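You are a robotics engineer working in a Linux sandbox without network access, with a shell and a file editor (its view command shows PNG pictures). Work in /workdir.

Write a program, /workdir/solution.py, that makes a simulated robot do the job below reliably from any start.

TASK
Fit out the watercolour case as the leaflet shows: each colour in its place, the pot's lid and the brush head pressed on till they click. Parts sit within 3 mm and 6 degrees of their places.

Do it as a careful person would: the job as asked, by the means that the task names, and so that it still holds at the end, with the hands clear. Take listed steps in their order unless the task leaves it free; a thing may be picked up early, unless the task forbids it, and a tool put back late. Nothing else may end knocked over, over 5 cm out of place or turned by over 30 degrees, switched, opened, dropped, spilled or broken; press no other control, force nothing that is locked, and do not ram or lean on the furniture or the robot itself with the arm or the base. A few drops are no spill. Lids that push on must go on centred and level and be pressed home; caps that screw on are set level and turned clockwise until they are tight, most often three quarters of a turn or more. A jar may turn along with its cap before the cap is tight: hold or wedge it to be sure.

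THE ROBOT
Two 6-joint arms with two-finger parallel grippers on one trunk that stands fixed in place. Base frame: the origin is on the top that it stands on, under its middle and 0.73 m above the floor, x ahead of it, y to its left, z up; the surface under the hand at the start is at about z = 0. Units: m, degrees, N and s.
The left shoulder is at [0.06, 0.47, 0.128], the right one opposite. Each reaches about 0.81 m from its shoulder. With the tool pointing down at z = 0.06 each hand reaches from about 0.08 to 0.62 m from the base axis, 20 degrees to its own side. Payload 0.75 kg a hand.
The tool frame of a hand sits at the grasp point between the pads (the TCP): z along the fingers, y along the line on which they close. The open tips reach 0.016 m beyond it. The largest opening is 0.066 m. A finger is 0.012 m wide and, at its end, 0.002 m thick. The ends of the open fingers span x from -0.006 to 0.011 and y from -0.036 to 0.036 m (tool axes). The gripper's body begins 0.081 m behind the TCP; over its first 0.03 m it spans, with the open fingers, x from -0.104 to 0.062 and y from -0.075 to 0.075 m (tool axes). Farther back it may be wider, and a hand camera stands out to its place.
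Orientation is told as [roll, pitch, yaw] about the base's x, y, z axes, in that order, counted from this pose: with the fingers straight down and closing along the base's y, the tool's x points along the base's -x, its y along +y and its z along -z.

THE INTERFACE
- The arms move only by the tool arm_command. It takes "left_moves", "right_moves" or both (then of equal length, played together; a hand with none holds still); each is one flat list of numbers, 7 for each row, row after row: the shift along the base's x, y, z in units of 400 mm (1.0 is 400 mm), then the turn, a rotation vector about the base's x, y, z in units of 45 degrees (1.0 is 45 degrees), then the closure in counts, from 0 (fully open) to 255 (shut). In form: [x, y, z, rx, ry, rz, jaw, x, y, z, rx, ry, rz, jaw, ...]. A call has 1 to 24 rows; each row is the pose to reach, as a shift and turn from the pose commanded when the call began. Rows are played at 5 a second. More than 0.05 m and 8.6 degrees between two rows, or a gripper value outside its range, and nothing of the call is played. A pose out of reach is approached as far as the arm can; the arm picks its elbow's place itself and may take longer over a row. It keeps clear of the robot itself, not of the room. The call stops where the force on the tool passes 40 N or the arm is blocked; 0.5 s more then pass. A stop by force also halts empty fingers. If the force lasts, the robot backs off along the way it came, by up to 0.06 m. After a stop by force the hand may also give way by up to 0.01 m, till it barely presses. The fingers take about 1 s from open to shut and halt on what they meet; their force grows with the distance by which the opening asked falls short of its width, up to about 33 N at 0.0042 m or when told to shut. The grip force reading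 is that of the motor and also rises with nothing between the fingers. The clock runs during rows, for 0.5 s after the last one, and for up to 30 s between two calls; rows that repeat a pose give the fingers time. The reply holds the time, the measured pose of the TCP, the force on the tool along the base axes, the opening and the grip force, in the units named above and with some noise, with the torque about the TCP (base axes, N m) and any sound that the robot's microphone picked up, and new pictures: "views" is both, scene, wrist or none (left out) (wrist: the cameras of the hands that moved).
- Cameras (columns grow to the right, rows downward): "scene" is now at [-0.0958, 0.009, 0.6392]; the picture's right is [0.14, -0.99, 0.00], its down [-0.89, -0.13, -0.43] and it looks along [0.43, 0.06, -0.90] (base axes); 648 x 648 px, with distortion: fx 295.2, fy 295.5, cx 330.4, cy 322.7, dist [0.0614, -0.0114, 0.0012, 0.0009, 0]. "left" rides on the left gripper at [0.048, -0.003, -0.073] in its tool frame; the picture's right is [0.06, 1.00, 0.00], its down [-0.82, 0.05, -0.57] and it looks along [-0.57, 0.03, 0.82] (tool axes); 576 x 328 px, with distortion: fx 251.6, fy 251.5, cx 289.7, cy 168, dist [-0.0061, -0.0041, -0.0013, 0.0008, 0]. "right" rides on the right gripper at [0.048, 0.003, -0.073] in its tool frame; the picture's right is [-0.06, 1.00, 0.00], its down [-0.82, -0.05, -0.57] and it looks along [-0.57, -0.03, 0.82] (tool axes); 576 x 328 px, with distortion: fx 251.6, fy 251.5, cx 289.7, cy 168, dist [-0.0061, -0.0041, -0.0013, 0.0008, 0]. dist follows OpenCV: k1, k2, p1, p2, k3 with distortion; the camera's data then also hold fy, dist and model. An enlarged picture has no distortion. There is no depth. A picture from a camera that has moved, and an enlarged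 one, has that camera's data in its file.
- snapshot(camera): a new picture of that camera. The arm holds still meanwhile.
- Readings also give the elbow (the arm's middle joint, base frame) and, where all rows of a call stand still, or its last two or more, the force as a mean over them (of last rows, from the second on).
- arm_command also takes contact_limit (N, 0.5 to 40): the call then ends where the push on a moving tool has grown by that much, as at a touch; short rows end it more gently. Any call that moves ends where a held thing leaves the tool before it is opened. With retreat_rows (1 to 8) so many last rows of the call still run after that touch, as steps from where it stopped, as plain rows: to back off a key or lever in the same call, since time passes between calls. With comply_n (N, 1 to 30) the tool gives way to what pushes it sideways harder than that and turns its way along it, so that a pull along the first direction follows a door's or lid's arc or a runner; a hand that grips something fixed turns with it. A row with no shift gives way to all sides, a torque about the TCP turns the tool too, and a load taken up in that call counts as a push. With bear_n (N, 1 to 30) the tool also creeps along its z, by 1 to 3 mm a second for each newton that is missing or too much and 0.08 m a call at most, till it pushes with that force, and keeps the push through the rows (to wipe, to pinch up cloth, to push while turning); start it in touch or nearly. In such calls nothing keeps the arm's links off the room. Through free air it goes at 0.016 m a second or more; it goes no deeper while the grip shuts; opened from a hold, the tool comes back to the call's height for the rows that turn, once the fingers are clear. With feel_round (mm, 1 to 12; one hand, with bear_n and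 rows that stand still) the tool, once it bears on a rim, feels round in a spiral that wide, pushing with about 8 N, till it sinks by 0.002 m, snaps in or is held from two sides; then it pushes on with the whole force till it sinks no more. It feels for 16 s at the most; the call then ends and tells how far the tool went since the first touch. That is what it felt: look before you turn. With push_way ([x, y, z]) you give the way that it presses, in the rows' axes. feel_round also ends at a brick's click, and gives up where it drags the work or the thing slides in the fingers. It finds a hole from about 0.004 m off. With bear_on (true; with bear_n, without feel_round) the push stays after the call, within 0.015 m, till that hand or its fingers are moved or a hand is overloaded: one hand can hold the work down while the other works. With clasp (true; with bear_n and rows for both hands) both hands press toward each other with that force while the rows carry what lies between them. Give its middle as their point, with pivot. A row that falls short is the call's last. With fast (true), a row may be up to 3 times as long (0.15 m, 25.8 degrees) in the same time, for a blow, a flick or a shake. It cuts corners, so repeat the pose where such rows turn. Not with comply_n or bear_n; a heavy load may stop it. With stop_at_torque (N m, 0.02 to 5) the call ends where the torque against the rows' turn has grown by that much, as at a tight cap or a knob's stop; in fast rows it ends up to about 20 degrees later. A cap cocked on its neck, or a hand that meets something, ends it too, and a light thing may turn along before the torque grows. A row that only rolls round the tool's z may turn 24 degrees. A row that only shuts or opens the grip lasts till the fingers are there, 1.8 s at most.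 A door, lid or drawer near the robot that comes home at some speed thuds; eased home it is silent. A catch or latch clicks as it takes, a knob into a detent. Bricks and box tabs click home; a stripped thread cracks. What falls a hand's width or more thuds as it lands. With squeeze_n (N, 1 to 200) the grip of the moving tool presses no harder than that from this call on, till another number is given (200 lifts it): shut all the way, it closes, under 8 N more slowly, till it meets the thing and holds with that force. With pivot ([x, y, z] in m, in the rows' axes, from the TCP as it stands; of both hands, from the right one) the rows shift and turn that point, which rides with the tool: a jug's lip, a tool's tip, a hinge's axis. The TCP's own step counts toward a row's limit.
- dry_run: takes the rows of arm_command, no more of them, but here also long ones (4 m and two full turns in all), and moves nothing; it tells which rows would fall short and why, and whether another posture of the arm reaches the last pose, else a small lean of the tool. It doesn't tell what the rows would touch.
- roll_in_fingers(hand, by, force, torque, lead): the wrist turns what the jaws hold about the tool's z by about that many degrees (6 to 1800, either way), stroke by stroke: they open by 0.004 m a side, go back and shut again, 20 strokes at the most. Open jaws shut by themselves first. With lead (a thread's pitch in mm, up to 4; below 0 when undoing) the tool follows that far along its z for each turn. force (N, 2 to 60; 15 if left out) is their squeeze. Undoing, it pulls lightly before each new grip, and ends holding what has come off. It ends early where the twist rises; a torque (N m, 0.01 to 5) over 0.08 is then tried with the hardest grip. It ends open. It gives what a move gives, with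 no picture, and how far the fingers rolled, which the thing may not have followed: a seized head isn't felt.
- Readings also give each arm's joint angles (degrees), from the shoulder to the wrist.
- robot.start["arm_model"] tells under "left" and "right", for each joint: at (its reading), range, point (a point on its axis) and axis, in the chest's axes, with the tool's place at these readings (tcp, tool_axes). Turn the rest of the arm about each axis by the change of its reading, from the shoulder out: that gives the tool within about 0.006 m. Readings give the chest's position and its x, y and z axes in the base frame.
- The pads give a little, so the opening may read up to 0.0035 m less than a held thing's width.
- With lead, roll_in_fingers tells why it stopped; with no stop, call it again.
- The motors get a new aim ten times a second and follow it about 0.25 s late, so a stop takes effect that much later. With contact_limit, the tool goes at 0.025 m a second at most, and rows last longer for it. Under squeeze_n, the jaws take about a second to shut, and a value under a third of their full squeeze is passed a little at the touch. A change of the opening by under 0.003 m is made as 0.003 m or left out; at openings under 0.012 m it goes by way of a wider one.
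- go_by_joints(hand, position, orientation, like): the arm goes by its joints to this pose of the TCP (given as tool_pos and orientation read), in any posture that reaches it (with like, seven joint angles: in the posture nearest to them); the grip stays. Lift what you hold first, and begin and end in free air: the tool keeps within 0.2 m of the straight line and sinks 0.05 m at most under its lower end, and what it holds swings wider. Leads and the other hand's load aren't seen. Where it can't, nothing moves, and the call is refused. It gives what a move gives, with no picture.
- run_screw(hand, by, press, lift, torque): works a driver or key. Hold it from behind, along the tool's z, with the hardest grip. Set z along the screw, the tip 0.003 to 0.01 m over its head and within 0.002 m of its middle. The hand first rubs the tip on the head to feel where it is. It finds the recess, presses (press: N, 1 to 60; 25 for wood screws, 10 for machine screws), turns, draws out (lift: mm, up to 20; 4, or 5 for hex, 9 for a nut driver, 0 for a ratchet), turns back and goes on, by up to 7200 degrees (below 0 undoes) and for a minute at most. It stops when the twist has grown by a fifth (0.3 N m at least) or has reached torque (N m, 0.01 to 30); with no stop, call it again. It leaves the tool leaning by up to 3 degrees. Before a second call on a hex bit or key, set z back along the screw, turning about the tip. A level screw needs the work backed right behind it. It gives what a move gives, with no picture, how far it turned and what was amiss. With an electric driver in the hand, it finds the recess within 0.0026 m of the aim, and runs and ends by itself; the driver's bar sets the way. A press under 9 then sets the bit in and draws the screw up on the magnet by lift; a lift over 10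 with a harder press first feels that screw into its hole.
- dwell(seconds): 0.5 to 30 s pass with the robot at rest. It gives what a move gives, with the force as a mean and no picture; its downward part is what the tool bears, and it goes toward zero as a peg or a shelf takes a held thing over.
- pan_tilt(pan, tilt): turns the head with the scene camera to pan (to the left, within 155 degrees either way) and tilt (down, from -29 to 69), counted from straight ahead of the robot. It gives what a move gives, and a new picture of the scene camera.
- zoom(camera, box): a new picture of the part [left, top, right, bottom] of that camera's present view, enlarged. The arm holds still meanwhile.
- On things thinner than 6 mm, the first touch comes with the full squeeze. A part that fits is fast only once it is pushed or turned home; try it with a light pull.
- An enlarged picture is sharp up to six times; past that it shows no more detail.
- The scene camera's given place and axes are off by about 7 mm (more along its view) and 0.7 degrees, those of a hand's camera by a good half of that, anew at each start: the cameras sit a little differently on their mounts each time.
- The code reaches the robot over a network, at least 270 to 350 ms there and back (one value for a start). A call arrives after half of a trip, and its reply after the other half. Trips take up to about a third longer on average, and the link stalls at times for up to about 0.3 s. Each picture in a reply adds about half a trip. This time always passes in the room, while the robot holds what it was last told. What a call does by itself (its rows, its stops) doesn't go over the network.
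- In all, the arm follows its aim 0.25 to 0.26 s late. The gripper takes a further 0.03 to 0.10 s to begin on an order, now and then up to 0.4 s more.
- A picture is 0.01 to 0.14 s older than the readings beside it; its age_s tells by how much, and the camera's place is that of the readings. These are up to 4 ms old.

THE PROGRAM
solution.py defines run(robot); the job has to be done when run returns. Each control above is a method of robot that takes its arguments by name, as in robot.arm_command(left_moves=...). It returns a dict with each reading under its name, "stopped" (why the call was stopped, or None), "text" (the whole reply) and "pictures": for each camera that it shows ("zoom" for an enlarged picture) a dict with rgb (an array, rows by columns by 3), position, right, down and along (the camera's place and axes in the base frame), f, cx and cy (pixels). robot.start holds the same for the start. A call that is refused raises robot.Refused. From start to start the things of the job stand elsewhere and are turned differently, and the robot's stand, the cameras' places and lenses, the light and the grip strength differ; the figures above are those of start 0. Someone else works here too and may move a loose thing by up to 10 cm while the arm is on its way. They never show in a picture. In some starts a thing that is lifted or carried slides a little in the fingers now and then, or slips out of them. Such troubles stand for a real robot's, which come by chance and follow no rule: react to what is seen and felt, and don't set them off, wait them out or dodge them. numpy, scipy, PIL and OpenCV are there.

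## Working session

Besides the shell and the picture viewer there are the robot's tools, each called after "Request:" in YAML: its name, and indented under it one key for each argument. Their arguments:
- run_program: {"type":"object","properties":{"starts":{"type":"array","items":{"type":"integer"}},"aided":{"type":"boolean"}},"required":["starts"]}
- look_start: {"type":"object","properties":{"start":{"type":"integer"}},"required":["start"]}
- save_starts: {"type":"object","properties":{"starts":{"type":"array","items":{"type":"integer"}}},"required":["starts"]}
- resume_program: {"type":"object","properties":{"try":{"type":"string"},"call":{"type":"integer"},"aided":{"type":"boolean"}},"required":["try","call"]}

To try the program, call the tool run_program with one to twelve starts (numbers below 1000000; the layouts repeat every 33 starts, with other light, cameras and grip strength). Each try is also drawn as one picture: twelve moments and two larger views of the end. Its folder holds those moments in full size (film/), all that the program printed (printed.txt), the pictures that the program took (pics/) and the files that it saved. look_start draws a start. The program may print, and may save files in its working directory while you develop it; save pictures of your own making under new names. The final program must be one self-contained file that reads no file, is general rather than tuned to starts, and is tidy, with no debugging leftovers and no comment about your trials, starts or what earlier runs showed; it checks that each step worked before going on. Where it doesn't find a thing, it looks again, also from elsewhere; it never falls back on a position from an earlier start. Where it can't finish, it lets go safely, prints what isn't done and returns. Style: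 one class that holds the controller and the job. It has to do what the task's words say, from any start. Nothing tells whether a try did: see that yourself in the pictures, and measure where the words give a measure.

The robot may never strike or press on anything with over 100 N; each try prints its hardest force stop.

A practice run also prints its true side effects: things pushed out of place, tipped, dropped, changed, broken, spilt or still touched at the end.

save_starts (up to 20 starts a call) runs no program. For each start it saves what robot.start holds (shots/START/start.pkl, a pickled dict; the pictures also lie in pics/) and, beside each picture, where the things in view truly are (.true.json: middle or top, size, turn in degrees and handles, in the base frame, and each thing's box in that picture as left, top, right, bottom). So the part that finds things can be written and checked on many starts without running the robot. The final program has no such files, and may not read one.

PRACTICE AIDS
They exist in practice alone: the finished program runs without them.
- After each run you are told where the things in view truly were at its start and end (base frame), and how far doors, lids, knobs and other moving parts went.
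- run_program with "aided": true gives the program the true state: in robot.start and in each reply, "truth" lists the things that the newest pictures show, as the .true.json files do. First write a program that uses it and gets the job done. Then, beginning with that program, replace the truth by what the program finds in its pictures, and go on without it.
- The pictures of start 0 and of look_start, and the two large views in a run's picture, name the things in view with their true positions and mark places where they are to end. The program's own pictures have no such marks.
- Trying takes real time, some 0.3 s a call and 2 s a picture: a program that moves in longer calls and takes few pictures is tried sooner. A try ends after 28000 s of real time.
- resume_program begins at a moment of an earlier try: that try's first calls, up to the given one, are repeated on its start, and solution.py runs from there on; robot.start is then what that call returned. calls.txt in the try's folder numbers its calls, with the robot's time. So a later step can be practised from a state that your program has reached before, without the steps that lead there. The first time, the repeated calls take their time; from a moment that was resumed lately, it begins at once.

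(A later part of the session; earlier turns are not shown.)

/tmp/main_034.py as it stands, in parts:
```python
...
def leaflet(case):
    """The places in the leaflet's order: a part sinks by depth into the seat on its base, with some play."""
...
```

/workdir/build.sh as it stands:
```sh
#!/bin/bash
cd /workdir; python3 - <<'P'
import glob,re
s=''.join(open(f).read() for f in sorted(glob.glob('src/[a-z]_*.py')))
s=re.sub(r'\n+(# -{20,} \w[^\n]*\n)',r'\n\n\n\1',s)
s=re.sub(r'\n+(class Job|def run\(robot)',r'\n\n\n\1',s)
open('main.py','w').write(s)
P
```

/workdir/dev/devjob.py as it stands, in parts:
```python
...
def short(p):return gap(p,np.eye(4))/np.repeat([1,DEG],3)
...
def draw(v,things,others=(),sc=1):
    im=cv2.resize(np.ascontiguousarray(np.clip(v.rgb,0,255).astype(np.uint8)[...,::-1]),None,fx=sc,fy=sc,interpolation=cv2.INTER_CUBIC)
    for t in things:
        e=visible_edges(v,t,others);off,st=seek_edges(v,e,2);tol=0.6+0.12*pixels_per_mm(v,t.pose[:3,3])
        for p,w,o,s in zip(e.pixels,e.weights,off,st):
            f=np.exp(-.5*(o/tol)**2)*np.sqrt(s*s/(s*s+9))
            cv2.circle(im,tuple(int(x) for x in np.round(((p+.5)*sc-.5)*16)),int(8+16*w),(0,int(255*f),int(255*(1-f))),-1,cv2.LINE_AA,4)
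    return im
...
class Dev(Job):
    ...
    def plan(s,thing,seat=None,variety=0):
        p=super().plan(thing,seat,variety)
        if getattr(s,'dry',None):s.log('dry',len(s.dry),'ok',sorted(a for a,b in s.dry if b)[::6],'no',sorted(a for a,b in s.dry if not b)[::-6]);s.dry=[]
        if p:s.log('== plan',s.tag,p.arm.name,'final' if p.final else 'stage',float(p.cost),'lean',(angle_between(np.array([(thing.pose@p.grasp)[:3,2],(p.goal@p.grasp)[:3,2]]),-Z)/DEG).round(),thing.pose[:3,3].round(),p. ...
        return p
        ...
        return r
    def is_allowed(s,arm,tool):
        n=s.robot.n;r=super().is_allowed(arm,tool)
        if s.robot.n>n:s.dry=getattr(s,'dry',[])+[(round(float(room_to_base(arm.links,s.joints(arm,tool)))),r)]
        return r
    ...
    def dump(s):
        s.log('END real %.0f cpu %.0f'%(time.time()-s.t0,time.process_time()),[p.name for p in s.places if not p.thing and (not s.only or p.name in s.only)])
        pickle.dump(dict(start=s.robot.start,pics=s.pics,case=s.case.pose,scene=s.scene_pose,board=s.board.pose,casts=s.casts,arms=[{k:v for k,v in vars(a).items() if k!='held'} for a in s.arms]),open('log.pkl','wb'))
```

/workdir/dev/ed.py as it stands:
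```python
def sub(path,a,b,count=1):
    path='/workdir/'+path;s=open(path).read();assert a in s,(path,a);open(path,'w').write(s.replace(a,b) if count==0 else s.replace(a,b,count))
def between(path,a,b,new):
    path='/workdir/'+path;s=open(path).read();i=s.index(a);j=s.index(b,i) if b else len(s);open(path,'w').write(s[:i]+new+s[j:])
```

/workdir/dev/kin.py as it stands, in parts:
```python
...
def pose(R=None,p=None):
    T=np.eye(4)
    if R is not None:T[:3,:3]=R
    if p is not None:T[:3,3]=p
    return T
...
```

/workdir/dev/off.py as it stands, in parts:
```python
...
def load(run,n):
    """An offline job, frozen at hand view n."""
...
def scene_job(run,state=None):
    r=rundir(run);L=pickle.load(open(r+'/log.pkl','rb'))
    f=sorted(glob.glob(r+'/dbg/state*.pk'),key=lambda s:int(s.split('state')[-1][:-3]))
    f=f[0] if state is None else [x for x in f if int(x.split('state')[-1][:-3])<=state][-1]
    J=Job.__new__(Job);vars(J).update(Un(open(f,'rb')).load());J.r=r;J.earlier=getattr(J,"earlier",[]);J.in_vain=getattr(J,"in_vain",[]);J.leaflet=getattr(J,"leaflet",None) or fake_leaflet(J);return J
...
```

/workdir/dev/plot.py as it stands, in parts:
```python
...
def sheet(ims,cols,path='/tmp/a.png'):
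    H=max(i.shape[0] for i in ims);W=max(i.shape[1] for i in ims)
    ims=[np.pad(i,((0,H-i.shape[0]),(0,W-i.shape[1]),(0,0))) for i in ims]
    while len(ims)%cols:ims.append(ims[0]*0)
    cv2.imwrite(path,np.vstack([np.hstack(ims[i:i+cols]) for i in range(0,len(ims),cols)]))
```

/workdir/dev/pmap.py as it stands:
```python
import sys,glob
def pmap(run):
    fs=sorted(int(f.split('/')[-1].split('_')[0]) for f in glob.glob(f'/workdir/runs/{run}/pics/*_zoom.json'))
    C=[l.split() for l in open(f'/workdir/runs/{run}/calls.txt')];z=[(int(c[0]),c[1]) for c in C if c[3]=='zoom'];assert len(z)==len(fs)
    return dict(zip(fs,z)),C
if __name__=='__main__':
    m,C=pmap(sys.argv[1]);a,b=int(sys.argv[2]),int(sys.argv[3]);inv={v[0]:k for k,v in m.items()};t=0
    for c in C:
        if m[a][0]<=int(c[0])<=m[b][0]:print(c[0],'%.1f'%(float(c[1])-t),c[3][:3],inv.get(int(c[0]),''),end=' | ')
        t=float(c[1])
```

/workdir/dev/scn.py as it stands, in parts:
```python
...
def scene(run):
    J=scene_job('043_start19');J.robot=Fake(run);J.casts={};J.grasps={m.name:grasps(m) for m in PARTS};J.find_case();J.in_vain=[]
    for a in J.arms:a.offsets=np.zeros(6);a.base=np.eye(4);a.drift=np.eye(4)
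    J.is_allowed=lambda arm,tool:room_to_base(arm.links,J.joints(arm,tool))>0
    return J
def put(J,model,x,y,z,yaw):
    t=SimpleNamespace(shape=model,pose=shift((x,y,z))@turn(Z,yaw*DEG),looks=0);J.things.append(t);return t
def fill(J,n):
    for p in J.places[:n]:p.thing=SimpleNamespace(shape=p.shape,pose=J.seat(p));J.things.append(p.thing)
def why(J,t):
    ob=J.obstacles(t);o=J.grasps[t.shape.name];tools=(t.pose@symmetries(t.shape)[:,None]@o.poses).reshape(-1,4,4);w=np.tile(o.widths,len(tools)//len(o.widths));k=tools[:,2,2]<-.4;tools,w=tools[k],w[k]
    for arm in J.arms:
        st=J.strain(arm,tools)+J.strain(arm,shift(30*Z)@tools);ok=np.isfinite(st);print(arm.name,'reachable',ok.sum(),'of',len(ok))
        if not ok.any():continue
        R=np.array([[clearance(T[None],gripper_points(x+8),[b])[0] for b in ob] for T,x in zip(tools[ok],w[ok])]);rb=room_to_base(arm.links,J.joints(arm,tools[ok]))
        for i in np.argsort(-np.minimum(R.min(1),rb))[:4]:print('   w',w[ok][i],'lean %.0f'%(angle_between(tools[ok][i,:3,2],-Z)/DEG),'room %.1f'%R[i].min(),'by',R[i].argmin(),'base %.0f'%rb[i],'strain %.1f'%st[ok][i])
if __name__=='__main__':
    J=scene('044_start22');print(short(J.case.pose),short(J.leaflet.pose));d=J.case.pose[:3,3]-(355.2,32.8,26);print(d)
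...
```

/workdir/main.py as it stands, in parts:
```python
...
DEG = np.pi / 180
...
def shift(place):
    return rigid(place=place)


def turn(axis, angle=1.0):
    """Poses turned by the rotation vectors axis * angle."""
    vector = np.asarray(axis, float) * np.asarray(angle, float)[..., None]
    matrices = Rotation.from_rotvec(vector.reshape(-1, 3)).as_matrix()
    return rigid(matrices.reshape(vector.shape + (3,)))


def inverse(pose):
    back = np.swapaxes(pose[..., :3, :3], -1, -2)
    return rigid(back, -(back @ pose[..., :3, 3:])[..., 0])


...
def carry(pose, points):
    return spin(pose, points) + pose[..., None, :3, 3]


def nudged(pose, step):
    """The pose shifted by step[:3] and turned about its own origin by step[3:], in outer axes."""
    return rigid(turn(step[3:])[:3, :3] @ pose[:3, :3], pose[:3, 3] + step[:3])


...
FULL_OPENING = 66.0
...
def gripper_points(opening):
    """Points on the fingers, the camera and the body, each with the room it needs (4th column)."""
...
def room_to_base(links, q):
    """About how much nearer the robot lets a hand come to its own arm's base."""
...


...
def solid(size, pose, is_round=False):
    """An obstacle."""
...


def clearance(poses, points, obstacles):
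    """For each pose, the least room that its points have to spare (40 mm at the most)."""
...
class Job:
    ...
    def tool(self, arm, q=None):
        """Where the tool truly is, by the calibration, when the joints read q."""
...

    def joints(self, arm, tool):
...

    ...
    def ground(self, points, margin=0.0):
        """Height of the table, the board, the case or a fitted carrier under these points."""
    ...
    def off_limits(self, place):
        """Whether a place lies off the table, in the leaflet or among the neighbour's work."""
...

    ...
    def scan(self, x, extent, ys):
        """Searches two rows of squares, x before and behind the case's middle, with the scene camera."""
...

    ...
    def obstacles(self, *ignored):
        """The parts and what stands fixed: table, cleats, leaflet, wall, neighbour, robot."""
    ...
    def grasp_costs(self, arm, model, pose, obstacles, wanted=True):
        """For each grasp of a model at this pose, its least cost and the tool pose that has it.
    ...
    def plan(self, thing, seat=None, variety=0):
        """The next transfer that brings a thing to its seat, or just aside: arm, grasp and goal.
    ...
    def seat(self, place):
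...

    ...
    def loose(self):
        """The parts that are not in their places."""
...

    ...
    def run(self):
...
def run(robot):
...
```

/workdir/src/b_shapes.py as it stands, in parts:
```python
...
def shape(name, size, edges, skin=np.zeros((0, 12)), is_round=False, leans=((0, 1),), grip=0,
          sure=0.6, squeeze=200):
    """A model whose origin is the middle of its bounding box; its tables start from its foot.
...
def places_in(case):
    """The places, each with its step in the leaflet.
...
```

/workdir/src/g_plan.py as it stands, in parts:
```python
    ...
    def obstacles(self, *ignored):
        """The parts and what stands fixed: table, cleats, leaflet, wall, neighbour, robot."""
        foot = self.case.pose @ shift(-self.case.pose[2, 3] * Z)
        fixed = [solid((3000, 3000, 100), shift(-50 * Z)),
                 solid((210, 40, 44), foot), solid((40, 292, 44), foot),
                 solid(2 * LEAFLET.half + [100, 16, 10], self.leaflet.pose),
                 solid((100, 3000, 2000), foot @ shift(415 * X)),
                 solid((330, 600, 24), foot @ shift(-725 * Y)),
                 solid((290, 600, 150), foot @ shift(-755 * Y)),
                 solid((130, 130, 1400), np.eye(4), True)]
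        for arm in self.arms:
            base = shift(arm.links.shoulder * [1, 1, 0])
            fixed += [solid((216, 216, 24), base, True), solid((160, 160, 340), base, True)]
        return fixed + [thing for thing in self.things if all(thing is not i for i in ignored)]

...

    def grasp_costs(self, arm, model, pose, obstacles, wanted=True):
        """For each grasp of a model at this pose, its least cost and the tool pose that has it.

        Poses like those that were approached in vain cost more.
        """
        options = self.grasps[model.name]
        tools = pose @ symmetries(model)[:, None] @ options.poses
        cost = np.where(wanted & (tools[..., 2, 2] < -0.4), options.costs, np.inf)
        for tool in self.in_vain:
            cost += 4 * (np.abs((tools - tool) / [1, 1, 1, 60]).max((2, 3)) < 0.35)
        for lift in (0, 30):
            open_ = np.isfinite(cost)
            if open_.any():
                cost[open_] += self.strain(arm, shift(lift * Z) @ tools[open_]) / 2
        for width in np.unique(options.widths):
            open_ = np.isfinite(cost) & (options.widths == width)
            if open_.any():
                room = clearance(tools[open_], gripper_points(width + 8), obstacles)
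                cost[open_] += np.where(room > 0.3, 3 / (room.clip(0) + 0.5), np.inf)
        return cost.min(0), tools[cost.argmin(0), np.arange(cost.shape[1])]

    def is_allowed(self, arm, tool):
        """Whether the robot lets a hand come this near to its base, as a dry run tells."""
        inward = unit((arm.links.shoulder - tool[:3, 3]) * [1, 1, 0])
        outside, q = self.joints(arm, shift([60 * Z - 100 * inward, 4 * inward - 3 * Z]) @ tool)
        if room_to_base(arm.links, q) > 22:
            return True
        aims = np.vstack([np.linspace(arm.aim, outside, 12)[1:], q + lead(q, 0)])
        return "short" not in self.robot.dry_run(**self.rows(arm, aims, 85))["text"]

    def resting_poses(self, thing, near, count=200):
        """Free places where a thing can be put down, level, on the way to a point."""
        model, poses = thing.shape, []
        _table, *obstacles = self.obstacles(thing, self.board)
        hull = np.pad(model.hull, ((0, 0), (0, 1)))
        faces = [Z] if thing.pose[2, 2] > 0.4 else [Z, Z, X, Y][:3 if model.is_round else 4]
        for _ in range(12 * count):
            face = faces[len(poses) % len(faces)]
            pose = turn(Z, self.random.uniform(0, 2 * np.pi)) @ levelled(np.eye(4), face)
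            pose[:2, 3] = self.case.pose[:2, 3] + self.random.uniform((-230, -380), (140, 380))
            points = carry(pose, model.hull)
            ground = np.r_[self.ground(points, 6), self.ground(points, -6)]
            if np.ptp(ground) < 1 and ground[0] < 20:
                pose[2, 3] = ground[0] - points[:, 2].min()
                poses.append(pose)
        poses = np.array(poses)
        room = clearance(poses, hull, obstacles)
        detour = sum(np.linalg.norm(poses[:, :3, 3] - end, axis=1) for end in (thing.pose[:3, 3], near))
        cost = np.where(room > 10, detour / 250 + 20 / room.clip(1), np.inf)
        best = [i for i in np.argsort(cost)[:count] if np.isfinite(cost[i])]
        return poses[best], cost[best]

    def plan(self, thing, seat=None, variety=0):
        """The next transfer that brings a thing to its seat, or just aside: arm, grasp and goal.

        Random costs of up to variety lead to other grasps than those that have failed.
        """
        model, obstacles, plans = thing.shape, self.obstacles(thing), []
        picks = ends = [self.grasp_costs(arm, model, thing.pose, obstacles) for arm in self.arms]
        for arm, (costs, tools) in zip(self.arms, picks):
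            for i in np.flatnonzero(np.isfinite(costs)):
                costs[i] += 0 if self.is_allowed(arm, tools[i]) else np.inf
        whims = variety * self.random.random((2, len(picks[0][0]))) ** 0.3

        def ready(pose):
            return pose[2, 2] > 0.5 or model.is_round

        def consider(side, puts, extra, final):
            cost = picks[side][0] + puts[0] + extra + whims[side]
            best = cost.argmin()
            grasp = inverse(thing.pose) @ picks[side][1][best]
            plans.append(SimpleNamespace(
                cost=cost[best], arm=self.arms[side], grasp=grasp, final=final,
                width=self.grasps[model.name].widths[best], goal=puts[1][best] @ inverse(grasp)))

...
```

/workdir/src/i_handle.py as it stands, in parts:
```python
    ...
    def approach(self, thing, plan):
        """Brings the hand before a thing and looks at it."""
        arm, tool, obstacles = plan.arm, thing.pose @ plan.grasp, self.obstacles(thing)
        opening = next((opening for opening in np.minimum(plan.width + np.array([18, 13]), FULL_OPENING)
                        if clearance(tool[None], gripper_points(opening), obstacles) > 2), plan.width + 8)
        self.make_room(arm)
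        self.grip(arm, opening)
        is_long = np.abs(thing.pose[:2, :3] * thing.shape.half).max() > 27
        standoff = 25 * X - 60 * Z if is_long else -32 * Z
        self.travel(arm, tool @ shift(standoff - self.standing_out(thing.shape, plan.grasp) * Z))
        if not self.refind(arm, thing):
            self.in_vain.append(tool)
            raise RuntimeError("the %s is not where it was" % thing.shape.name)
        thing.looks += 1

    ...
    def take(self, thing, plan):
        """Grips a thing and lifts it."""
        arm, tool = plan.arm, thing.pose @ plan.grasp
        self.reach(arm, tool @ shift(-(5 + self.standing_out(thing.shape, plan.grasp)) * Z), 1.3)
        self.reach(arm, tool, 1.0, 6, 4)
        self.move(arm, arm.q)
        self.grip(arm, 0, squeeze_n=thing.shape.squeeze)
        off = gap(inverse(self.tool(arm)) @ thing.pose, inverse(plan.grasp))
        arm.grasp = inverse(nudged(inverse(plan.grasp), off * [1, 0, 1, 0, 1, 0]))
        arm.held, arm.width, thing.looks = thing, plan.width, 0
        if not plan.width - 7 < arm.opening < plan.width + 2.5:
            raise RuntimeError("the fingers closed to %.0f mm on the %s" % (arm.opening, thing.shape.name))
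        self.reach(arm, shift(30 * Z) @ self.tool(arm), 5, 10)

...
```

View /tmp/a.png

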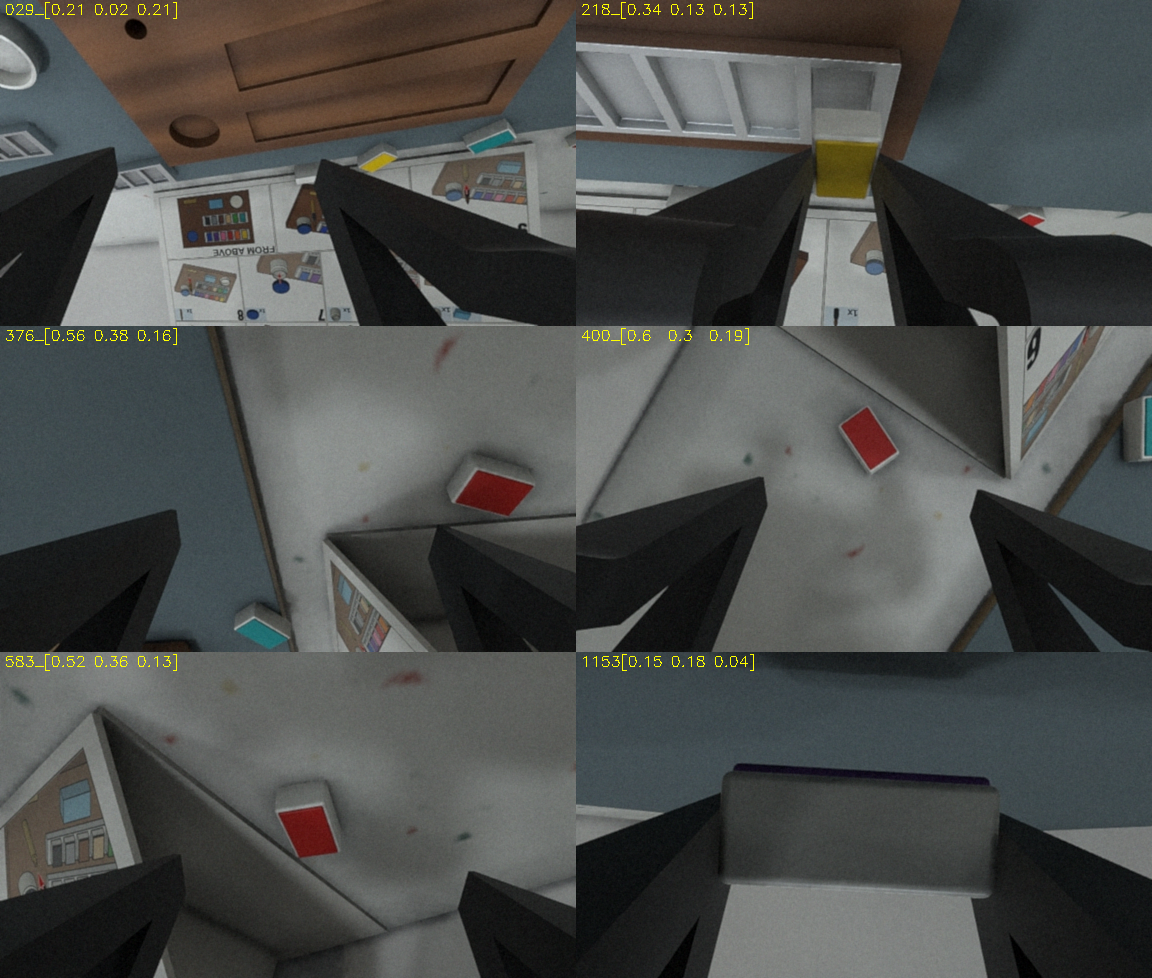

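```bash
cd /workdir; uniq -c runs/044_start22/printed.txt; tail -150 runs/044_start22/calls.txt | awk '{printf "%s:%s ", $1, substr($4,1,3)}'; echo; ls runs/044_start22/pics | sort -n | tail -4
```

```text
      1 Trying again: the pan is not where it was
      1 Trying again: the fingers can't get at the red pan
      1 Trying again: the fingers can't get at the purple pan
      1 Trying again: the fingers can't get at the red pan
      1 Trying again: the fingers can't get at the purple pan
      1 Trying again: the fingers can't get at the red pan
      1 Trying again: the fingers can't get at the purple pan
      1 Trying again: the fingers can't get at the red pan
      1 Trying again: the fingers can't get at the purple pan
      2 Trying again: the fingers can't get at the beige pan
      5 Trying again: the fingers can't get at the red pan
      5 Trying again: the fingers can't get at the beige pan
      5 Trying again: the fingers can't get at the red pan
      5 Trying again: the fingers can't get at the beige pan
      5 Trying again: the fingers can't get at the red pan
      5 Trying again: the fingers can't get at the beige pan
      1 Not done: red pan, beige pan
2448:zoo 2449:zoo 2450:zoo 2451:zoo 2452:zoo 2453:zoo 2454:zoo 2455:zoo 2456:zoo 2457:zoo 2458:zoo 2459:zoo 2460:zoo 2461:zoo 2462:zoo 2463:zoo 2464:zoo 2465:zoo 2466:zoo 2467:zoo 2468:zoo 2469:arm 2470:arm 2471:zoo 2472:arm 2473:arm 2474:zoo 2475:arm 2476:arm 2477:arm 2478:arm 2479:arm 2480:zoo 2481:zoo 2482:zoo 2483:zoo 2484:zoo 2485:zoo 2486:zoo 2487:zoo 2488:zoo 2489:zoo 2490:zoo 2491:zoo 2492:zoo 2493:zoo 2494:zoo 2495:zoo 2496:zoo 2497:zoo 2498:zoo 2499:zoo 2500:zoo 2501:arm 2502:arm 2503:zoo 2504:arm 2505:arm 2506:arm 2507:zoo 2508:arm 2509:arm 2510:arm 2511:arm 2512:arm 2513:zoo 2514:zoo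 2515:zoo 2516:zoo 2517:zoo 2518:zoo 2519:zoo 2520:zoo 2521:zoo 2522:zoo 2523:zoo 2524:zoo 2525:zoo 2526:zoo 2527:zoo 2528:zoo 2529:zoo 2530:zoo 2531:zoo 2532:zoo 2533:zoo 2534:arm 2535:arm 2536:zoo 2537:arm 2538:arm 2539:arm 2540:zoo 2541:arm 2542:arm 2543:arm 2544:arm 2545:arm 2546:zoo 2547:zoo 2548:zoo 2549:zoo 2550:zoo 2551:zoo 2552:zoo 2553:zoo 2554:zoo 2555:zoo 2556:zoo 2557:zoo 2558:zoo 2559:zoo 2560:zoo 2561:zoo 2562:zoo 2563:zoo 2564:zoo 2565:zoo 2566:zoo 2567:arm 2568:arm 2569:zoo 2570:arm 2571:arm 2572:arm 2573:zoo 2574:arm 2575:arm 2576:zoo 2577:zoo 2578:zoo 2579:zoo 2580:zoo 2581:zoo 2582:zoo 2583:zoo 2584:zoo 2585:zoo 2586:zoo 2587:zoo 2588:zoo 2589:zoo 2590:zoo 2591:arm 2592:arm 2593:arm 2594:zoo 2595:zoo 2596:arm 2597:arm 
2672_zoom.json
2672_zoom.png
2673_zoom.json
2673_zoom.png
```

```bash
cd /workdir/dev; cat > t29.py <<'P'
from scn import *
from pmap import pmap
J=scene('044_start22');m,C=pmap('044_start22');inv={v[0]:k for k,v in m.items()}
fill(J,20)
for n in('red pan','beige pan'):
    p=[p for p in J.places if p.name==n][0];J.things=[t for t in J.things if t is not p.thing];p.thing=None
a=int(sys.argv[1])
J.robot.fs=[f'/workdir/runs/044_start22/pics/{inv[k]:03d}_zoom.json' for k in sorted(inv) if k>=a]
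J.earlier=[];J.doubts=[]
d=J.scan(135,135,(-300,-30,240,430))
for t in J.loose()+d:print(t.shape.name,'%.2f'%t.score,short(t.pose).round(),t.pose[2,2].round(2),list(PAINTS)[t.paints.min(0).argmin()] if t.shape is PAN else '',t.paints.min(1) if t.shape is PAN else '')
for t in J.loose():
    if t.shape is PAN:why(J,t);print(J.plan(t,None))
sheet([draw(t.view,[t]) for t in J.loose()],2)
P
python3 t29.py 2514; python3 t29.py 2547 | head -3
```

```text
pan 0.54 [162.  70.  10. -10.  89.  10.] 0.01 yellow [0.   1.05]
pan 0.45 [ 482. -386.   20.   39.    9.  -62.] 0.78 black [0.   0.89]
pan 0.37 [202.  27.  29.  50.  51.  79.] 0.43 yellow [0. 0.]
pan 0.37 [ 527. -147.   14.   -4.   29.   -6.] 0.88 yellow [0. 0.]
pan 0.31 [ 319.   42.   44.   -0.    0. -179.] 1.0 brown [0.   2.28]
pan 0.54 [162.  70.  10. -10.  89.  10.] 0.01 yellow [0.   1.06]
pan 0.46 [ 482. -386.   20.   40.    8.  -60.] 0.78 black [0.   0.84]
pan 0.37 [202.  27.  29.  50.  51.  79.] 0.43 yellow [0. 0.]Traceback (most recent call last):
  File "/workdir/dev/t29.py", line 14, in <module>
    sheet([draw(t.view,[t]) for t in J.loose()],2)
    ~~~~~^^^^^^^^^^^^^^^^^^^^^^^^^^^^^^^^^^^^^^^^^
  File "/workdir/dev/plot.py", line 18, in sheet
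    H=max(i.shape[0] for i in ims);W=max(i.shape[1] for i in ims)
ValueError: max() iterable argument is empty
Traceback (most recent call last):
  File "/workdir/dev/t29.py", line 14, in <module>
    sheet([draw(t.view,[t]) for t in J.loose()],2)
    ~~~~~^^^^^^^^^^^^^^^^^^^^^^^^^^^^^^^^^^^^^^^^^
  File "/workdir/dev/plot.py", line 18, in sheet
    H=max(i.shape[0] for i in ims);W=max(i.shape[1] for i in ims)
ValueError: max() iterable argument is empty
```

```bash
cd /workdir; python3 - <<'P'
import json,glob,numpy as np,cv2,sys
sys.path.insert(0,'dev')
from plot import sheet
fs=sorted(glob.glob('runs/044_start22/pics/*_zoom.json'),key=lambda f:int(f.split('/')[-1].split('_')[0]))
P=np.array([.165,.072,.007]);out=[];seen=[]
for f in fs:
    j=json.load(open(f))
    p=np.array(j['position']);d=P-p;z=d@j['along']
    if z<=0:continue
    u=j['f']*(d@j['right'])/z+j['cx'];v=j['f']*(d@j['down'])/z+j['cy']
    n=int(f.split('/')[-1].split('_')[0])
    if p[2]<.55 and 60<u<516 and 50<v<278:
        im=cv2.imread(f[:-4]+'png');r=int(j['f']*.04/z);M=np.array([[100/r,0,100-u*100/r],[0,100/r,100-v*100/r]]);im=cv2.warpAffine(im,M,(200,200));cv2.putText(im,str(n),(4,14),0,.5,(0,255,255));out.append(im)
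print(len(out));sheet(out[:18]+out[-6:],6)
P
```

```text
85
```

View /tmp/a.png

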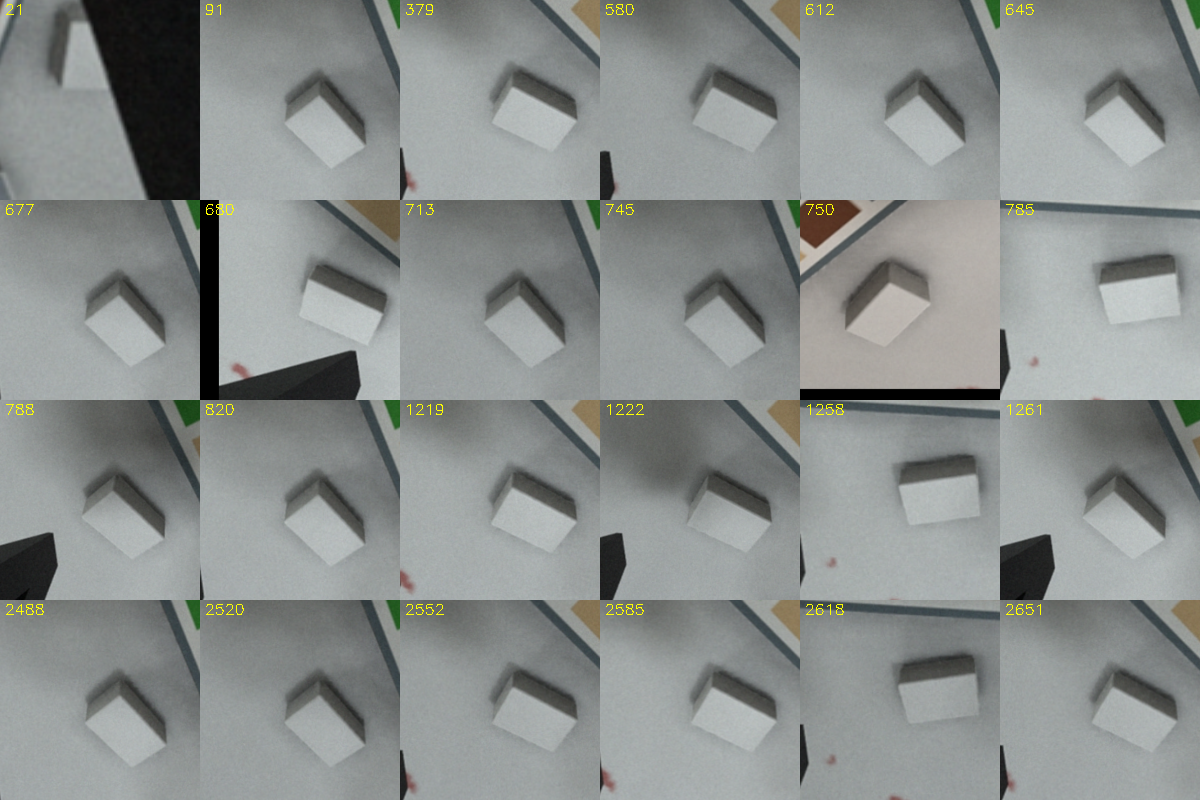

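```bash
cd /workdir; python3 - <<'P'
import json,glob,numpy as np
for s in range(28):
    T={}
    for fn in glob.glob(f'shots/{s}/pics/*.true.json'):
        for t in json.load(open(fn))['things']:T[(t['name'],tuple(t.get('centre',t.get('top',[0]))))]=t
    print(s,len(T),[(t['name'].split()[0],t['tilt'],t['centre']) for t in T.values() if t['tilt']>35])
P
cd dev; cat > t30.py <<'P'
from scn import *
J=scene('044_start22');d=J.case.pose[:3,3]-(355.2,32.8,26)
fill(J,20)
for n in('red pan','beige pan'):
    p=[p for p in J.places if p.name==n][0];J.things=[t for t in J.things if t is not p.thing];p.thing=None
t=put(J,PAN,*(np.array((167,73,7))+d),-167);t.pose=t.pose@turn(X,np.pi);why(J,t)
p=J.plan(t,J.seat(p));print(p and (p.cost,short(p.goal),p.arm.name))
P
python3 t30.py
```

```text
0 16 [('grey', 90, [0.539, 0.423, 0.01])]
1 16 []
2 16 [('orange', 43, [0.525, 0.485, 0.017]), ('red', 46, [0.356, 0.498, 0.015])]
3 16 []
4 16 []
5 16 [('yellow', 36, [0.321, 0.549, 0.015]), ('red', 90, [0.535, 0.302, 0.016]), ('blue', 90, [0.514, 0.562, 0.01])]
6 16 []
7 16 [('brown', 36, [0.193, 0.168, 0.015])]
8 16 []
9 16 [('orange', 39, [0.377, 0.499, 0.015]), ('black', 90, [0.296, 0.509, 0.01])]
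10 16 []
11 16 []
12 16 []
13 16 [('red', 90, [0.182, 0.297, 0.01]), ('brown', 40, [0.525, 0.371, 0.016]), ('grey', 39, [0.527, 0.32, 0.015])]
14 16 [('pink', 90, [0.29, 0.512, 0.01])]
15 16 []
16 16 [('pink', 180, [0.416, 0.575, 0.007]), ('green', 90, [0.481, 0.565, 0.01])]
17 16 []
18 16 [('orange', 90, [0.383, 0.514, 0.01]), ('purple', 36, [0.244, 0.501, 0.014])]
19 16 []
20 16 [('beige', 90, [0.535, 0.15, 0.01])]
21 16 [('pink', 90, [0.179, 0.463, 0.01])]
22 16 [('purple', 90, [0.543, 0.029, 0.01]), ('beige', 180, [0.167, 0.073, 0.007])]
23 16 [('teal', 90, [0.534, 0.312, 0.01])]
24 16 [('teal', 90, [0.183, 0.297, 0.01]), ('green', 90, [0.456, 0.508, 0.01]), ('grey', 37, [0.527, 0.47, 0.016])]
25 16 [('blue', 36, [0.529, 0.157, 0.014]), ('black', 37, [0.181, 0.241, 0.011])]
26 16 [('teal', 37, [0.193, 0.343, 0.015]), ('green', 43, [0.527, 0.526, 0.015])]
27 16 [('pink', 90, [0.226, 0.513, 0.01]), ('grey', 90, [0.18, 0.264, 0.01])]
left reachable 176 of 272
   w 20.0 lean 0 room 8.5 by 0 base 245 strain 0.2
   w 31.0 lean 0 room 8.5 by 0 base 234 strain 0.2
   w 20.0 lean 0 room 8.5 by 0 base 245 strain 0.2
   w 31.0 lean 0 room 8.5 by 0 base 234 strain 0.2
right reachable 172 of 272
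   w 20.0 lean 0 room 8.5 by 0 base 353 strain 2.3
   w 20.0 lean 0 room 8.5 by 0 base 376 strain 1.9
   w 31.0 lean 0 room 8.5 by 0 base 369 strain 1.8
   w 20.0 lean 0 room 8.5 by 0 base 353 strain 2.3
None
```

```bash
cd /workdir/dev; cat > lay.py <<'P'
from scn import *
out={}
for r in sorted(glob.glob('/workdir/runs/*_start*'),reverse=True):
    L=int(r.split('start')[-1])%33;n=os.path.basename(r)
    if L in out or L>27 or int(n[:3])>44:continue
    try:
        if n.startswith('044'):J=scene(n)
        else:J=scene_job(n)
        out[L]=(J.case.pose,J.board.pose,J.leaflet.pose)
    except Exception as e:pass
pickle.dump(out,open('layouts.pkl','wb'))
for L in sorted(out):print(L,short(out[L][0]).round(1)[[0,1,5]],(inverse(out[L][0])@out[L][2])[:3,3].round())
P
python3 lay.py
```

```text
0 [350.4  84.8   0.1] [316.   0.  83.]
1 [358.1  83.6   0.2] [313.  23.  79.]
2 [370.   82.2  -0.1] [313.  85.  79.]
3 [365.9  36.    0.2] [312. -15.  77.]
4 [356.6  39.1   0.6] [315.   2.  81.]
5 [351.  135.9  -0.1] [315.   2.  81.]
6 [354.2  90.5   0.3] [315.  77.  81.]
7 [362.2  76.7  -0.1] [313.  35.  79.]
8 [355.9 128.2  -0.3] [315.   2.  81.]
9 [360.8  78.8  -0.1] [313.  20.  79.]
10 [361.3 130.3  -0.1] [315.   3.  81.]
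11 [359.4  86.3   0.2] [315.  30.  81.]
12 [360.   89.4   0.8] [313.  22.  79.]
13 [355.6  27.6   0. ] [313.  22.  79.]
14 [363.5  88.6  -0.1] [315.   2.  81.]
15 [361.9  81.4  -0.1] [315. -28.  81.]
16 [366.8 123.   -0.1] [311.   5.  75.]
17 [370.5  26.2  -0.5] [315.   2.  81.]
18 [361.2  82.8   0.1] [312. -15.  77.]
19 [364.2  33.9   0.1] [316. -10.  83.]
20 [365.4  85.4   0. ] [315.   3.  81.]
21 [362.2  76.6  -0.2] [315.   3.  81.]
22 [352.7  29.8   0.4] [315.   0.  81.]
23 [355.4 180.1  -0.1] [313.  -5.  79.]
24 [354.   84.9   0.5] [312. -12.  77.]
25 [351.4  22.3   0.3] [315.   3.  81.]
26 [360.3 129.    0.2] [312. -32.  77.]
27 [357.6  83.9  -0. ] [315.   2.  81.]
```

```bash
cd /workdir; grep -h " dry " runs/04[0-3]*/log.txt | cut -c1-170 | tail -20; cat dev/ed.py; cat dev/sol_dev.py; cat dev/endpics.py
```

```text
161 1305s dry 2 ok [15] no []
57 578s dry 16 ok [5, 10, 16] no []
82 800s dry 64 ok [5, 8, 8, 10, 11, 12, 13, 14, 15, 25] no [5]
122 1179s dry 14 ok [-6, 18, 23] no []
174 1634s dry 2 ok [15] no []
62 580s dry 4 ok [23] no []
69 643s dry 26 ok [16, 19, 23, 24] no [25]
113 986s dry 38 ok [15, 18, 20, 22, 25] no [26, 23]
136 1157s dry 12 ok [4, 20] no []
162 1357s dry 2 ok [18] no []
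65 583s dry 84 ok [9, 10, 10, 11, 13, 14, 15, 16, 18, 19, 19] no [9, 8, 7]
72 686s dry 16 ok [2] no [21, 9]
100 912s dry 4 ok [26] no []
67 611s dry 4 ok [19] no []
68 632s dry 28 ok [15, 18, 22, 23, 24] no []
124 1205s dry 4 ok [7] no []
135 1314s dry 50 ok [12, 14, 17, 19, 22, 24, 25] no [26, 22]
159 1551s dry 19 ok [-2, 13, 24] no [22]
185 1748s dry 1 ok [5] no []
107 1114s dry 4 ok [15] no []
def sub(path,a,b,count=1):
    path='/workdir/'+path;s=open(path).read();assert a in s,(path,a);open(path,'w').write(s.replace(a,b) if count==0 else s.replace(a,b,count))
def between(path,a,b,new):
    path='/workdir/'+path;s=open(path).read();i=s.index(a);j=s.index(b,i) if b else len(s);open(path,'w').write(s[:i]+new+s[j:])
import sys
sys.path.insert(0,'/workdir');sys.path.insert(0,'/workdir/dev')
from devjob import *
def run(robot):
    J=Dev(robot);J.limit=8;J.go()
"""Montage of the closing scene zooms of runs."""
import sys,glob,json,cv2,os,numpy as np
from plot import sheet
ims=[]
for r in sorted(sum([glob.glob(f'/workdir/runs/{p}*') for p in sys.argv[1:]],[])):
    F=sorted(glob.glob(r+'/pics/*_zoom.json'),key=lambda f:int(os.path.basename(f).split('_')[0]))
    S=[f for f in F[-60:] if json.load(open(f))['position'][2]>0.55]
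    im=cv2.resize(cv2.imread(S[-3][:-4]+'png'),(440,440),interpolation=cv2.INTER_AREA)
    cv2.putText(im,os.path.basename(r),(5,15),0,.5,(0,0,255));ims.append(im)
sheet(ims,4)
```

```bash
cd /workdir; cp -r src dev/src_044; cat > dev/mc.py <<'P'
from scn import *
import json,time
LAY=pickle.load(open('/workdir/dev/layouts.pkl','rb'))
J=scene('044_start22')
J.is_allowed=lambda arm,tool:room_to_base(arm.links,J.joints(arm,tool))>-3
def truth(s):
    T={}
    for fn in glob.glob(f'/workdir/shots/{s}/pics/*.true.json'):
        for t in json.load(open(fn))['things']:T[(t['name'],tuple(t['centre']))]=t
    return list(T.values())
def setup(L,n):
    J.case.pose,J.board.pose,J.leaflet.pose=LAY[L];J.things=[J.board,J.case];J.places=places_in(J.case);fill(J,n)
def valid(t):
    foot=J.case.pose@shift(-26*Z);hull=np.pad(t.shape.hull,((0,0),(0,1)))
    real=[solid((210,40,44),foot),solid((40,292,44),foot),solid(2*LEAFLET.half+[100,0,0],J.leaflet.pose),solid((105,105,100),np.eye(4),True),J.case,solid((100,3000,2000),foot@shift(415*X))]+[solid((208,208,100),shift(a.links.shoulder*[1,1,0]),True) for a in J.arms]
    return clearance(t.pose[None],hull,real)[0]>4 and not J.off_limits(t.pose[:3,3])
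def sample(seed,moved=True,kinds=('pan','carrier','dish','block')):
    r=np.random.default_rng(seed)
    while 1:
        L=r.integers(28);T=truth(L);t=T[r.integers(len(T))]
        m={'pan':PAN,'carrier':CARRIER,'dish':DISH,'block':BLOCK}[t['name'].split()[-1]]
        if m.name not in kinds:continue
        idx={'carrier':0,'dish':14,'block':15}.get(m.name) if m is not PAN else 2+list(PAINTS).index(t['name'].split()[0])
        setup(L,idx);c=1000*np.array(t['centre']);a=r.uniform(0,7);c[:2]+=moved*r.uniform(30,100)*np.array([np.cos(a),np.sin(a)])+r.uniform(-5,5,2)
        R=turn(Z,r.uniform(0,7))
        if m is PAN and t['tilt']>60:R=R@turn(Y,DEG*t['tilt'])
        th=SimpleNamespace(shape=m,pose=shift(c)@R,looks=0);pts=carry(th.pose,m.hull);g=J.ground(pts,0)
        if np.ptp(g)>1 and not (J.ground(c[None],-3)[0]==g.max()):continue
        if g.max()>20:continue
        th.pose[2,3]+=g.max()-pts[:,2].min()
        if valid(th):J.things.append(th);return L,th,J.places[idx]
def solve(th,place):
    steps=[]
    for k in range(5):
        p=J.plan(th,J.seat(place))
        if not p:return False,steps
        steps.append((p.arm.name[0],round(float(p.cost),1),round(float(np.linalg.norm(gap(getattr(p,'pick',p.grasp),p.grasp)[3:])/DEG))))
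        if p.final:return True,steps
        th.pose=p.goal
    return False,steps
def quick(th):
    ob=J.obstacles(th);best=np.inf
    for arm in J.arms:
        c,T=J.grasp_costs(arm,th.shape,th.pose,ob);k=np.isfinite(c)
        if k.any():best=min(best,np.where(room_to_base(arm.links,J.joints(arm,T[k]))>-3,c[k],np.inf).min())
    return best
if __name__=='__main__':
    a,b,moved=map(int,sys.argv[1:4]);bad=0;t0=time.time();hard=0
    for seed in (range(a,b) if len(sys.argv)<5 else eval(sys.argv[4])):
        L,th,pl=sample(seed,moved);p0=th.pose
        if quick(th)<8 and p0[2,2]>.5:continue
        hard+=1;ok,st=solve(th,pl);bad+=not ok
        if not ok or any(s[2] for s in st):print(seed,'ok ' if ok else 'BAD',L,th.shape.name,p0[:3,3].round(),'up %.0f'%p0[2,2],'rel leaflet y %.0f'%carry(inverse(J.leaflet.pose),p0[None,:3,3])[0,1],st,flush=True)
    print('bad',bad,'hard',hard,'of',b-a,'%.0fs'%(time.time()-t0))
P
cd dev; (timeout 550 python3 mc.py 0 500 1 > /tmp/m1.txt &  timeout 550 python3 mc.py 1000 1600 0 > /tmp/m0.txt; wait); cat /tmp/m1.txt /tmp/m0.txt
```

```text
22 BAD 21 pan [187. 498.  10.] up 0 rel leaflet y 419 []
328 BAD 27 pan [102. 251.  10.] up 0 rel leaflet y 165 [('l', 41.2, 0), ('l', 40.0, 0), ('l', 40.0, 0), ('l', 40.0, 0), ('l', 40.0, 0)]
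331 BAD 2 pan [150. 381.   7.] up 1 rel leaflet y 214 []
369 BAD 21 pan [123. 350.   7.] up 1 rel leaflet y 270 []
439 BAD 23 pan [175. 528.   7.] up 1 rel leaflet y 352 []
bad 5 hard 23 of 500 128s
1024 BAD 15 pan [208. 510.   7.] up 1 rel leaflet y 456 []
1185 BAD 26 pan [174. 415.   7.] up 1 rel leaflet y 319 []
1256 BAD 13 pan [179. 413.   7.] up 1 rel leaflet y 363 []
bad 3 hard 24 of 600 170s
```

```bash
cd /workdir; PYTHONPATH=dev python3 - <<'P'
from ed import *
sub('src/g_plan.py','''                 solid((290, 600, 150), foot @ shift(-755 * Y)),
                 solid((130, 130, 1400), np.eye(4), True)]
        for arm in self.arms:
            base = shift(arm.links.shoulder * [1, 1, 0])
            fixed += [solid((216, 216, 24), base, True), solid((160, 160, 340), base, True)]
''','''                 solid((290, 600, 150), foot @ shift(-755 * Y))]
        fixed += [solid((width, width, 2 * height), np.eye(4), True)
                  for width, height in ((114, 45), (88, 110), (66, 700))]
        fixed += [solid((width, width, 2 * height), shift(arm.links.shoulder * [1, 1, 0]), True)
                  for arm in self.arms for width, height in ((216, 12), (140, 170))]
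''')
sub('src/g_plan.py','''    def grasp_costs(self, arm, model, pose, obstacles, wanted=True):''','''    def grasp_costs(self, arm, model, pose, obstacles, wanted=True, spare=8):''')
sub('src/g_plan.py','gripper_points(width + 8), obstacles)\n                cost','gripper_points(width + spare), obstacles)\n                cost')
between('src/g_plan.py','    def resting_poses','        for _ in range(12','''    def picks(self, thing, obstacles):
        """The pose to grip a thing at, the opening to spare, and each arm's costs and tool poses.

        Where they have no good way to it as it lies, the fingers come askew and turn it as they close.
        """
        model, choices = thing.shape, []
        for degrees in min(12, 600 / model.half.max()) * np.array([0, 1, -1, 2, -2, 3, -3]):
            pose, spare = nudged(thing.pose, np.r_[0, 0, 0, DEG * degrees * Z]), 8 + abs(degrees) / 3
            picks = [self.grasp_costs(arm, model, pose, obstacles, spare=spare) for arm in self.arms]
            for arm, (costs, tools) in zip(self.arms, picks):
                for rank, i in enumerate(np.argsort(costs)[:np.isfinite(costs).sum()]):
                    costs[i] += 0 if self.is_allowed(arm, tools[i], ask=rank < 24) else np.inf
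            least = min(costs.min() for costs, _ in picks)
            choices.append((least + abs(degrees) / 4 + 3 * bool(degrees), pose, spare, picks))
            if choices[0][0] < 10:
                break
        return min(choices, key=lambda choice: choice[0])[1:]

    def resting_poses(self, thing, near, count=200):
        """Free places where a thing can be put down, level, on the way to a point."""
        model, poses = thing.shape, []
        _table, *obstacles = self.obstacles(thing, self.board)
        hull = np.pad(model.hull, ((0, 0), (0, 1)))
        faces = [Z] if thing.pose[2, 2] > 0.4 else [Z, Z, X, Y][:3 if model.is_round else 4]
        if thing.pose[2, 2] < -0.4:
            faces[:2] = -Z, X
''')
sub('src/g_plan.py','''    def is_allowed(self, arm, tool):
        """Whether the robot lets a hand come this near to its base, as a dry run tells."""''','''    def is_allowed(self, arm, tool, ask):
        """Whether the robot lets a hand come this near to its base; in doubt, ask a dry run."""''')
sub('src/g_plan.py','''        if room_to_base(arm.links, q) > 22:
            return True
''','''        room = room_to_base(arm.links, q)
        if not (ask and -12 < room < 22):
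            return room > 22
''')
sub('src/g_plan.py','''        picks = ends = [self.grasp_costs(arm, model, thing.pose, obstacles) for arm in self.arms]
        for arm, (costs, tools) in zip(self.arms, picks):
            for i in np.flatnonzero(np.isfinite(costs)):
                costs[i] += 0 if self.is_allowed(arm, tools[i]) else np.inf
        whims = variety * self.random.random((2, len(picks[0][0]))) ** 0.3
''','''        gripped, spare, picks = self.picks(thing, obstacles)
        whims, ends = variety * self.random.random((2, len(picks[0][0]))) ** 0.3, picks
''')
sub('src/g_plan.py','''            grasp = inverse(thing.pose) @ picks[side][1][best]
            plans.append(SimpleNamespace(
                cost=cost[best], arm=self.arms[side], grasp=grasp, final=final,
''','''            grasp, pick = inverse(np.array([gripped, thing.pose])) @ picks[side][1][best]
            plans.append(SimpleNamespace(
                cost=cost[best], arm=self.arms[side], grasp=grasp, pick=pick, spare=spare, final=final,
''')
sub('src/i_handle.py','''        arm, tool, obstacles = plan.arm, thing.pose @ plan.grasp, self.obstacles(thing)
        opening = next((opening for opening in np.minimum(plan.width + np.array([18, 13]), FULL_OPENING)
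                        if clearance(tool[None], gripper_points(opening), obstacles) > 2), plan.width + 8)
''','''        arm, tool, obstacles = plan.arm, thing.pose @ plan.pick, self.obstacles(thing)
        *wide, narrow = np.minimum(plan.width + plan.spare + np.array([10, 5, 0]), FULL_OPENING)
        opening = next((opening for opening in wide
                        if clearance(tool[None], gripper_points(opening), obstacles) > 2), narrow)
''')
sub('src/i_handle.py','arm, tool = plan.arm, thing.pose @ plan.grasp','arm, tool = plan.arm, thing.pose @ plan.pick')
sub('dev/mc.py','J.is_allowed=lambda arm,tool:room_to_base(arm.links,J.joints(arm,tool))>-3','J.is_allowed=lambda arm,tool,ask:room_to_base(arm.links,J.joints(arm,tool))>(-3 if ask else 18)')
sub('dev/devjob.py','''    def is_allowed(s,arm,tool):
        n=s.robot.n;r=super().is_allowed(arm,tool)''','''    def is_allowed(s,arm,tool,ask):
        n=s.robot.n;r=super().is_allowed(arm,tool,ask)''')
sub('dev/devjob.py',"""thing.pose[:3,3].round(),p.goal[:3,3].round())""","""thing.pose[:3,3].round(),p.goal[:3,3].round(),*(['SKEW',round(3*(p.spare-8))] if p.spare>8 else []))""")
P
./build.sh; cd dev; (timeout 550 python3 mc.py 0 500 1 > /tmp/m1.txt &  timeout 550 python3 mc.py 1000 1600 0 > /tmp/m0.txt; wait); cat /tmp/m1.txt /tmp/m0.txt
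```

```text
22 ok  21 pan [187. 498.  10.] up 0 rel leaflet y 419 [('l', 27.5, 24), ('l', 2.5, 0)]
331 ok  2 pan [150. 381.   7.] up 1 rel leaflet y 214 [('l', 13.2, 24)]
369 ok  21 pan [123. 350.   7.] up 1 rel leaflet y 270 [('l', 16.9, 12), ('l', 2.6, 0)]
439 ok  23 pan [175. 528.   7.] up 1 rel leaflet y 352 [('l', 10.5, 36)]
bad 0 hard 23 of 500 135s
1024 ok  15 pan [208. 510.   7.] up 1 rel leaflet y 456 [('l', 11.4, 36)]
1185 ok  26 pan [174. 415.   7.] up 1 rel leaflet y 319 [('l', 12.2, 24)]
1256 ok  13 pan [179. 413.   7.] up 1 rel leaflet y 363 [('l', 11.7, 24)]
1532 BAD 0 pan [534. 425.  10.] up 0 rel leaflet y 340 [('l', 40.7, 0), ('l', 39.9, 0), ('l', 40.0, 0), ('l', 40.0, 0), ('l', 21.0, 0)]
bad 1 hard 24 of 600 178s
```

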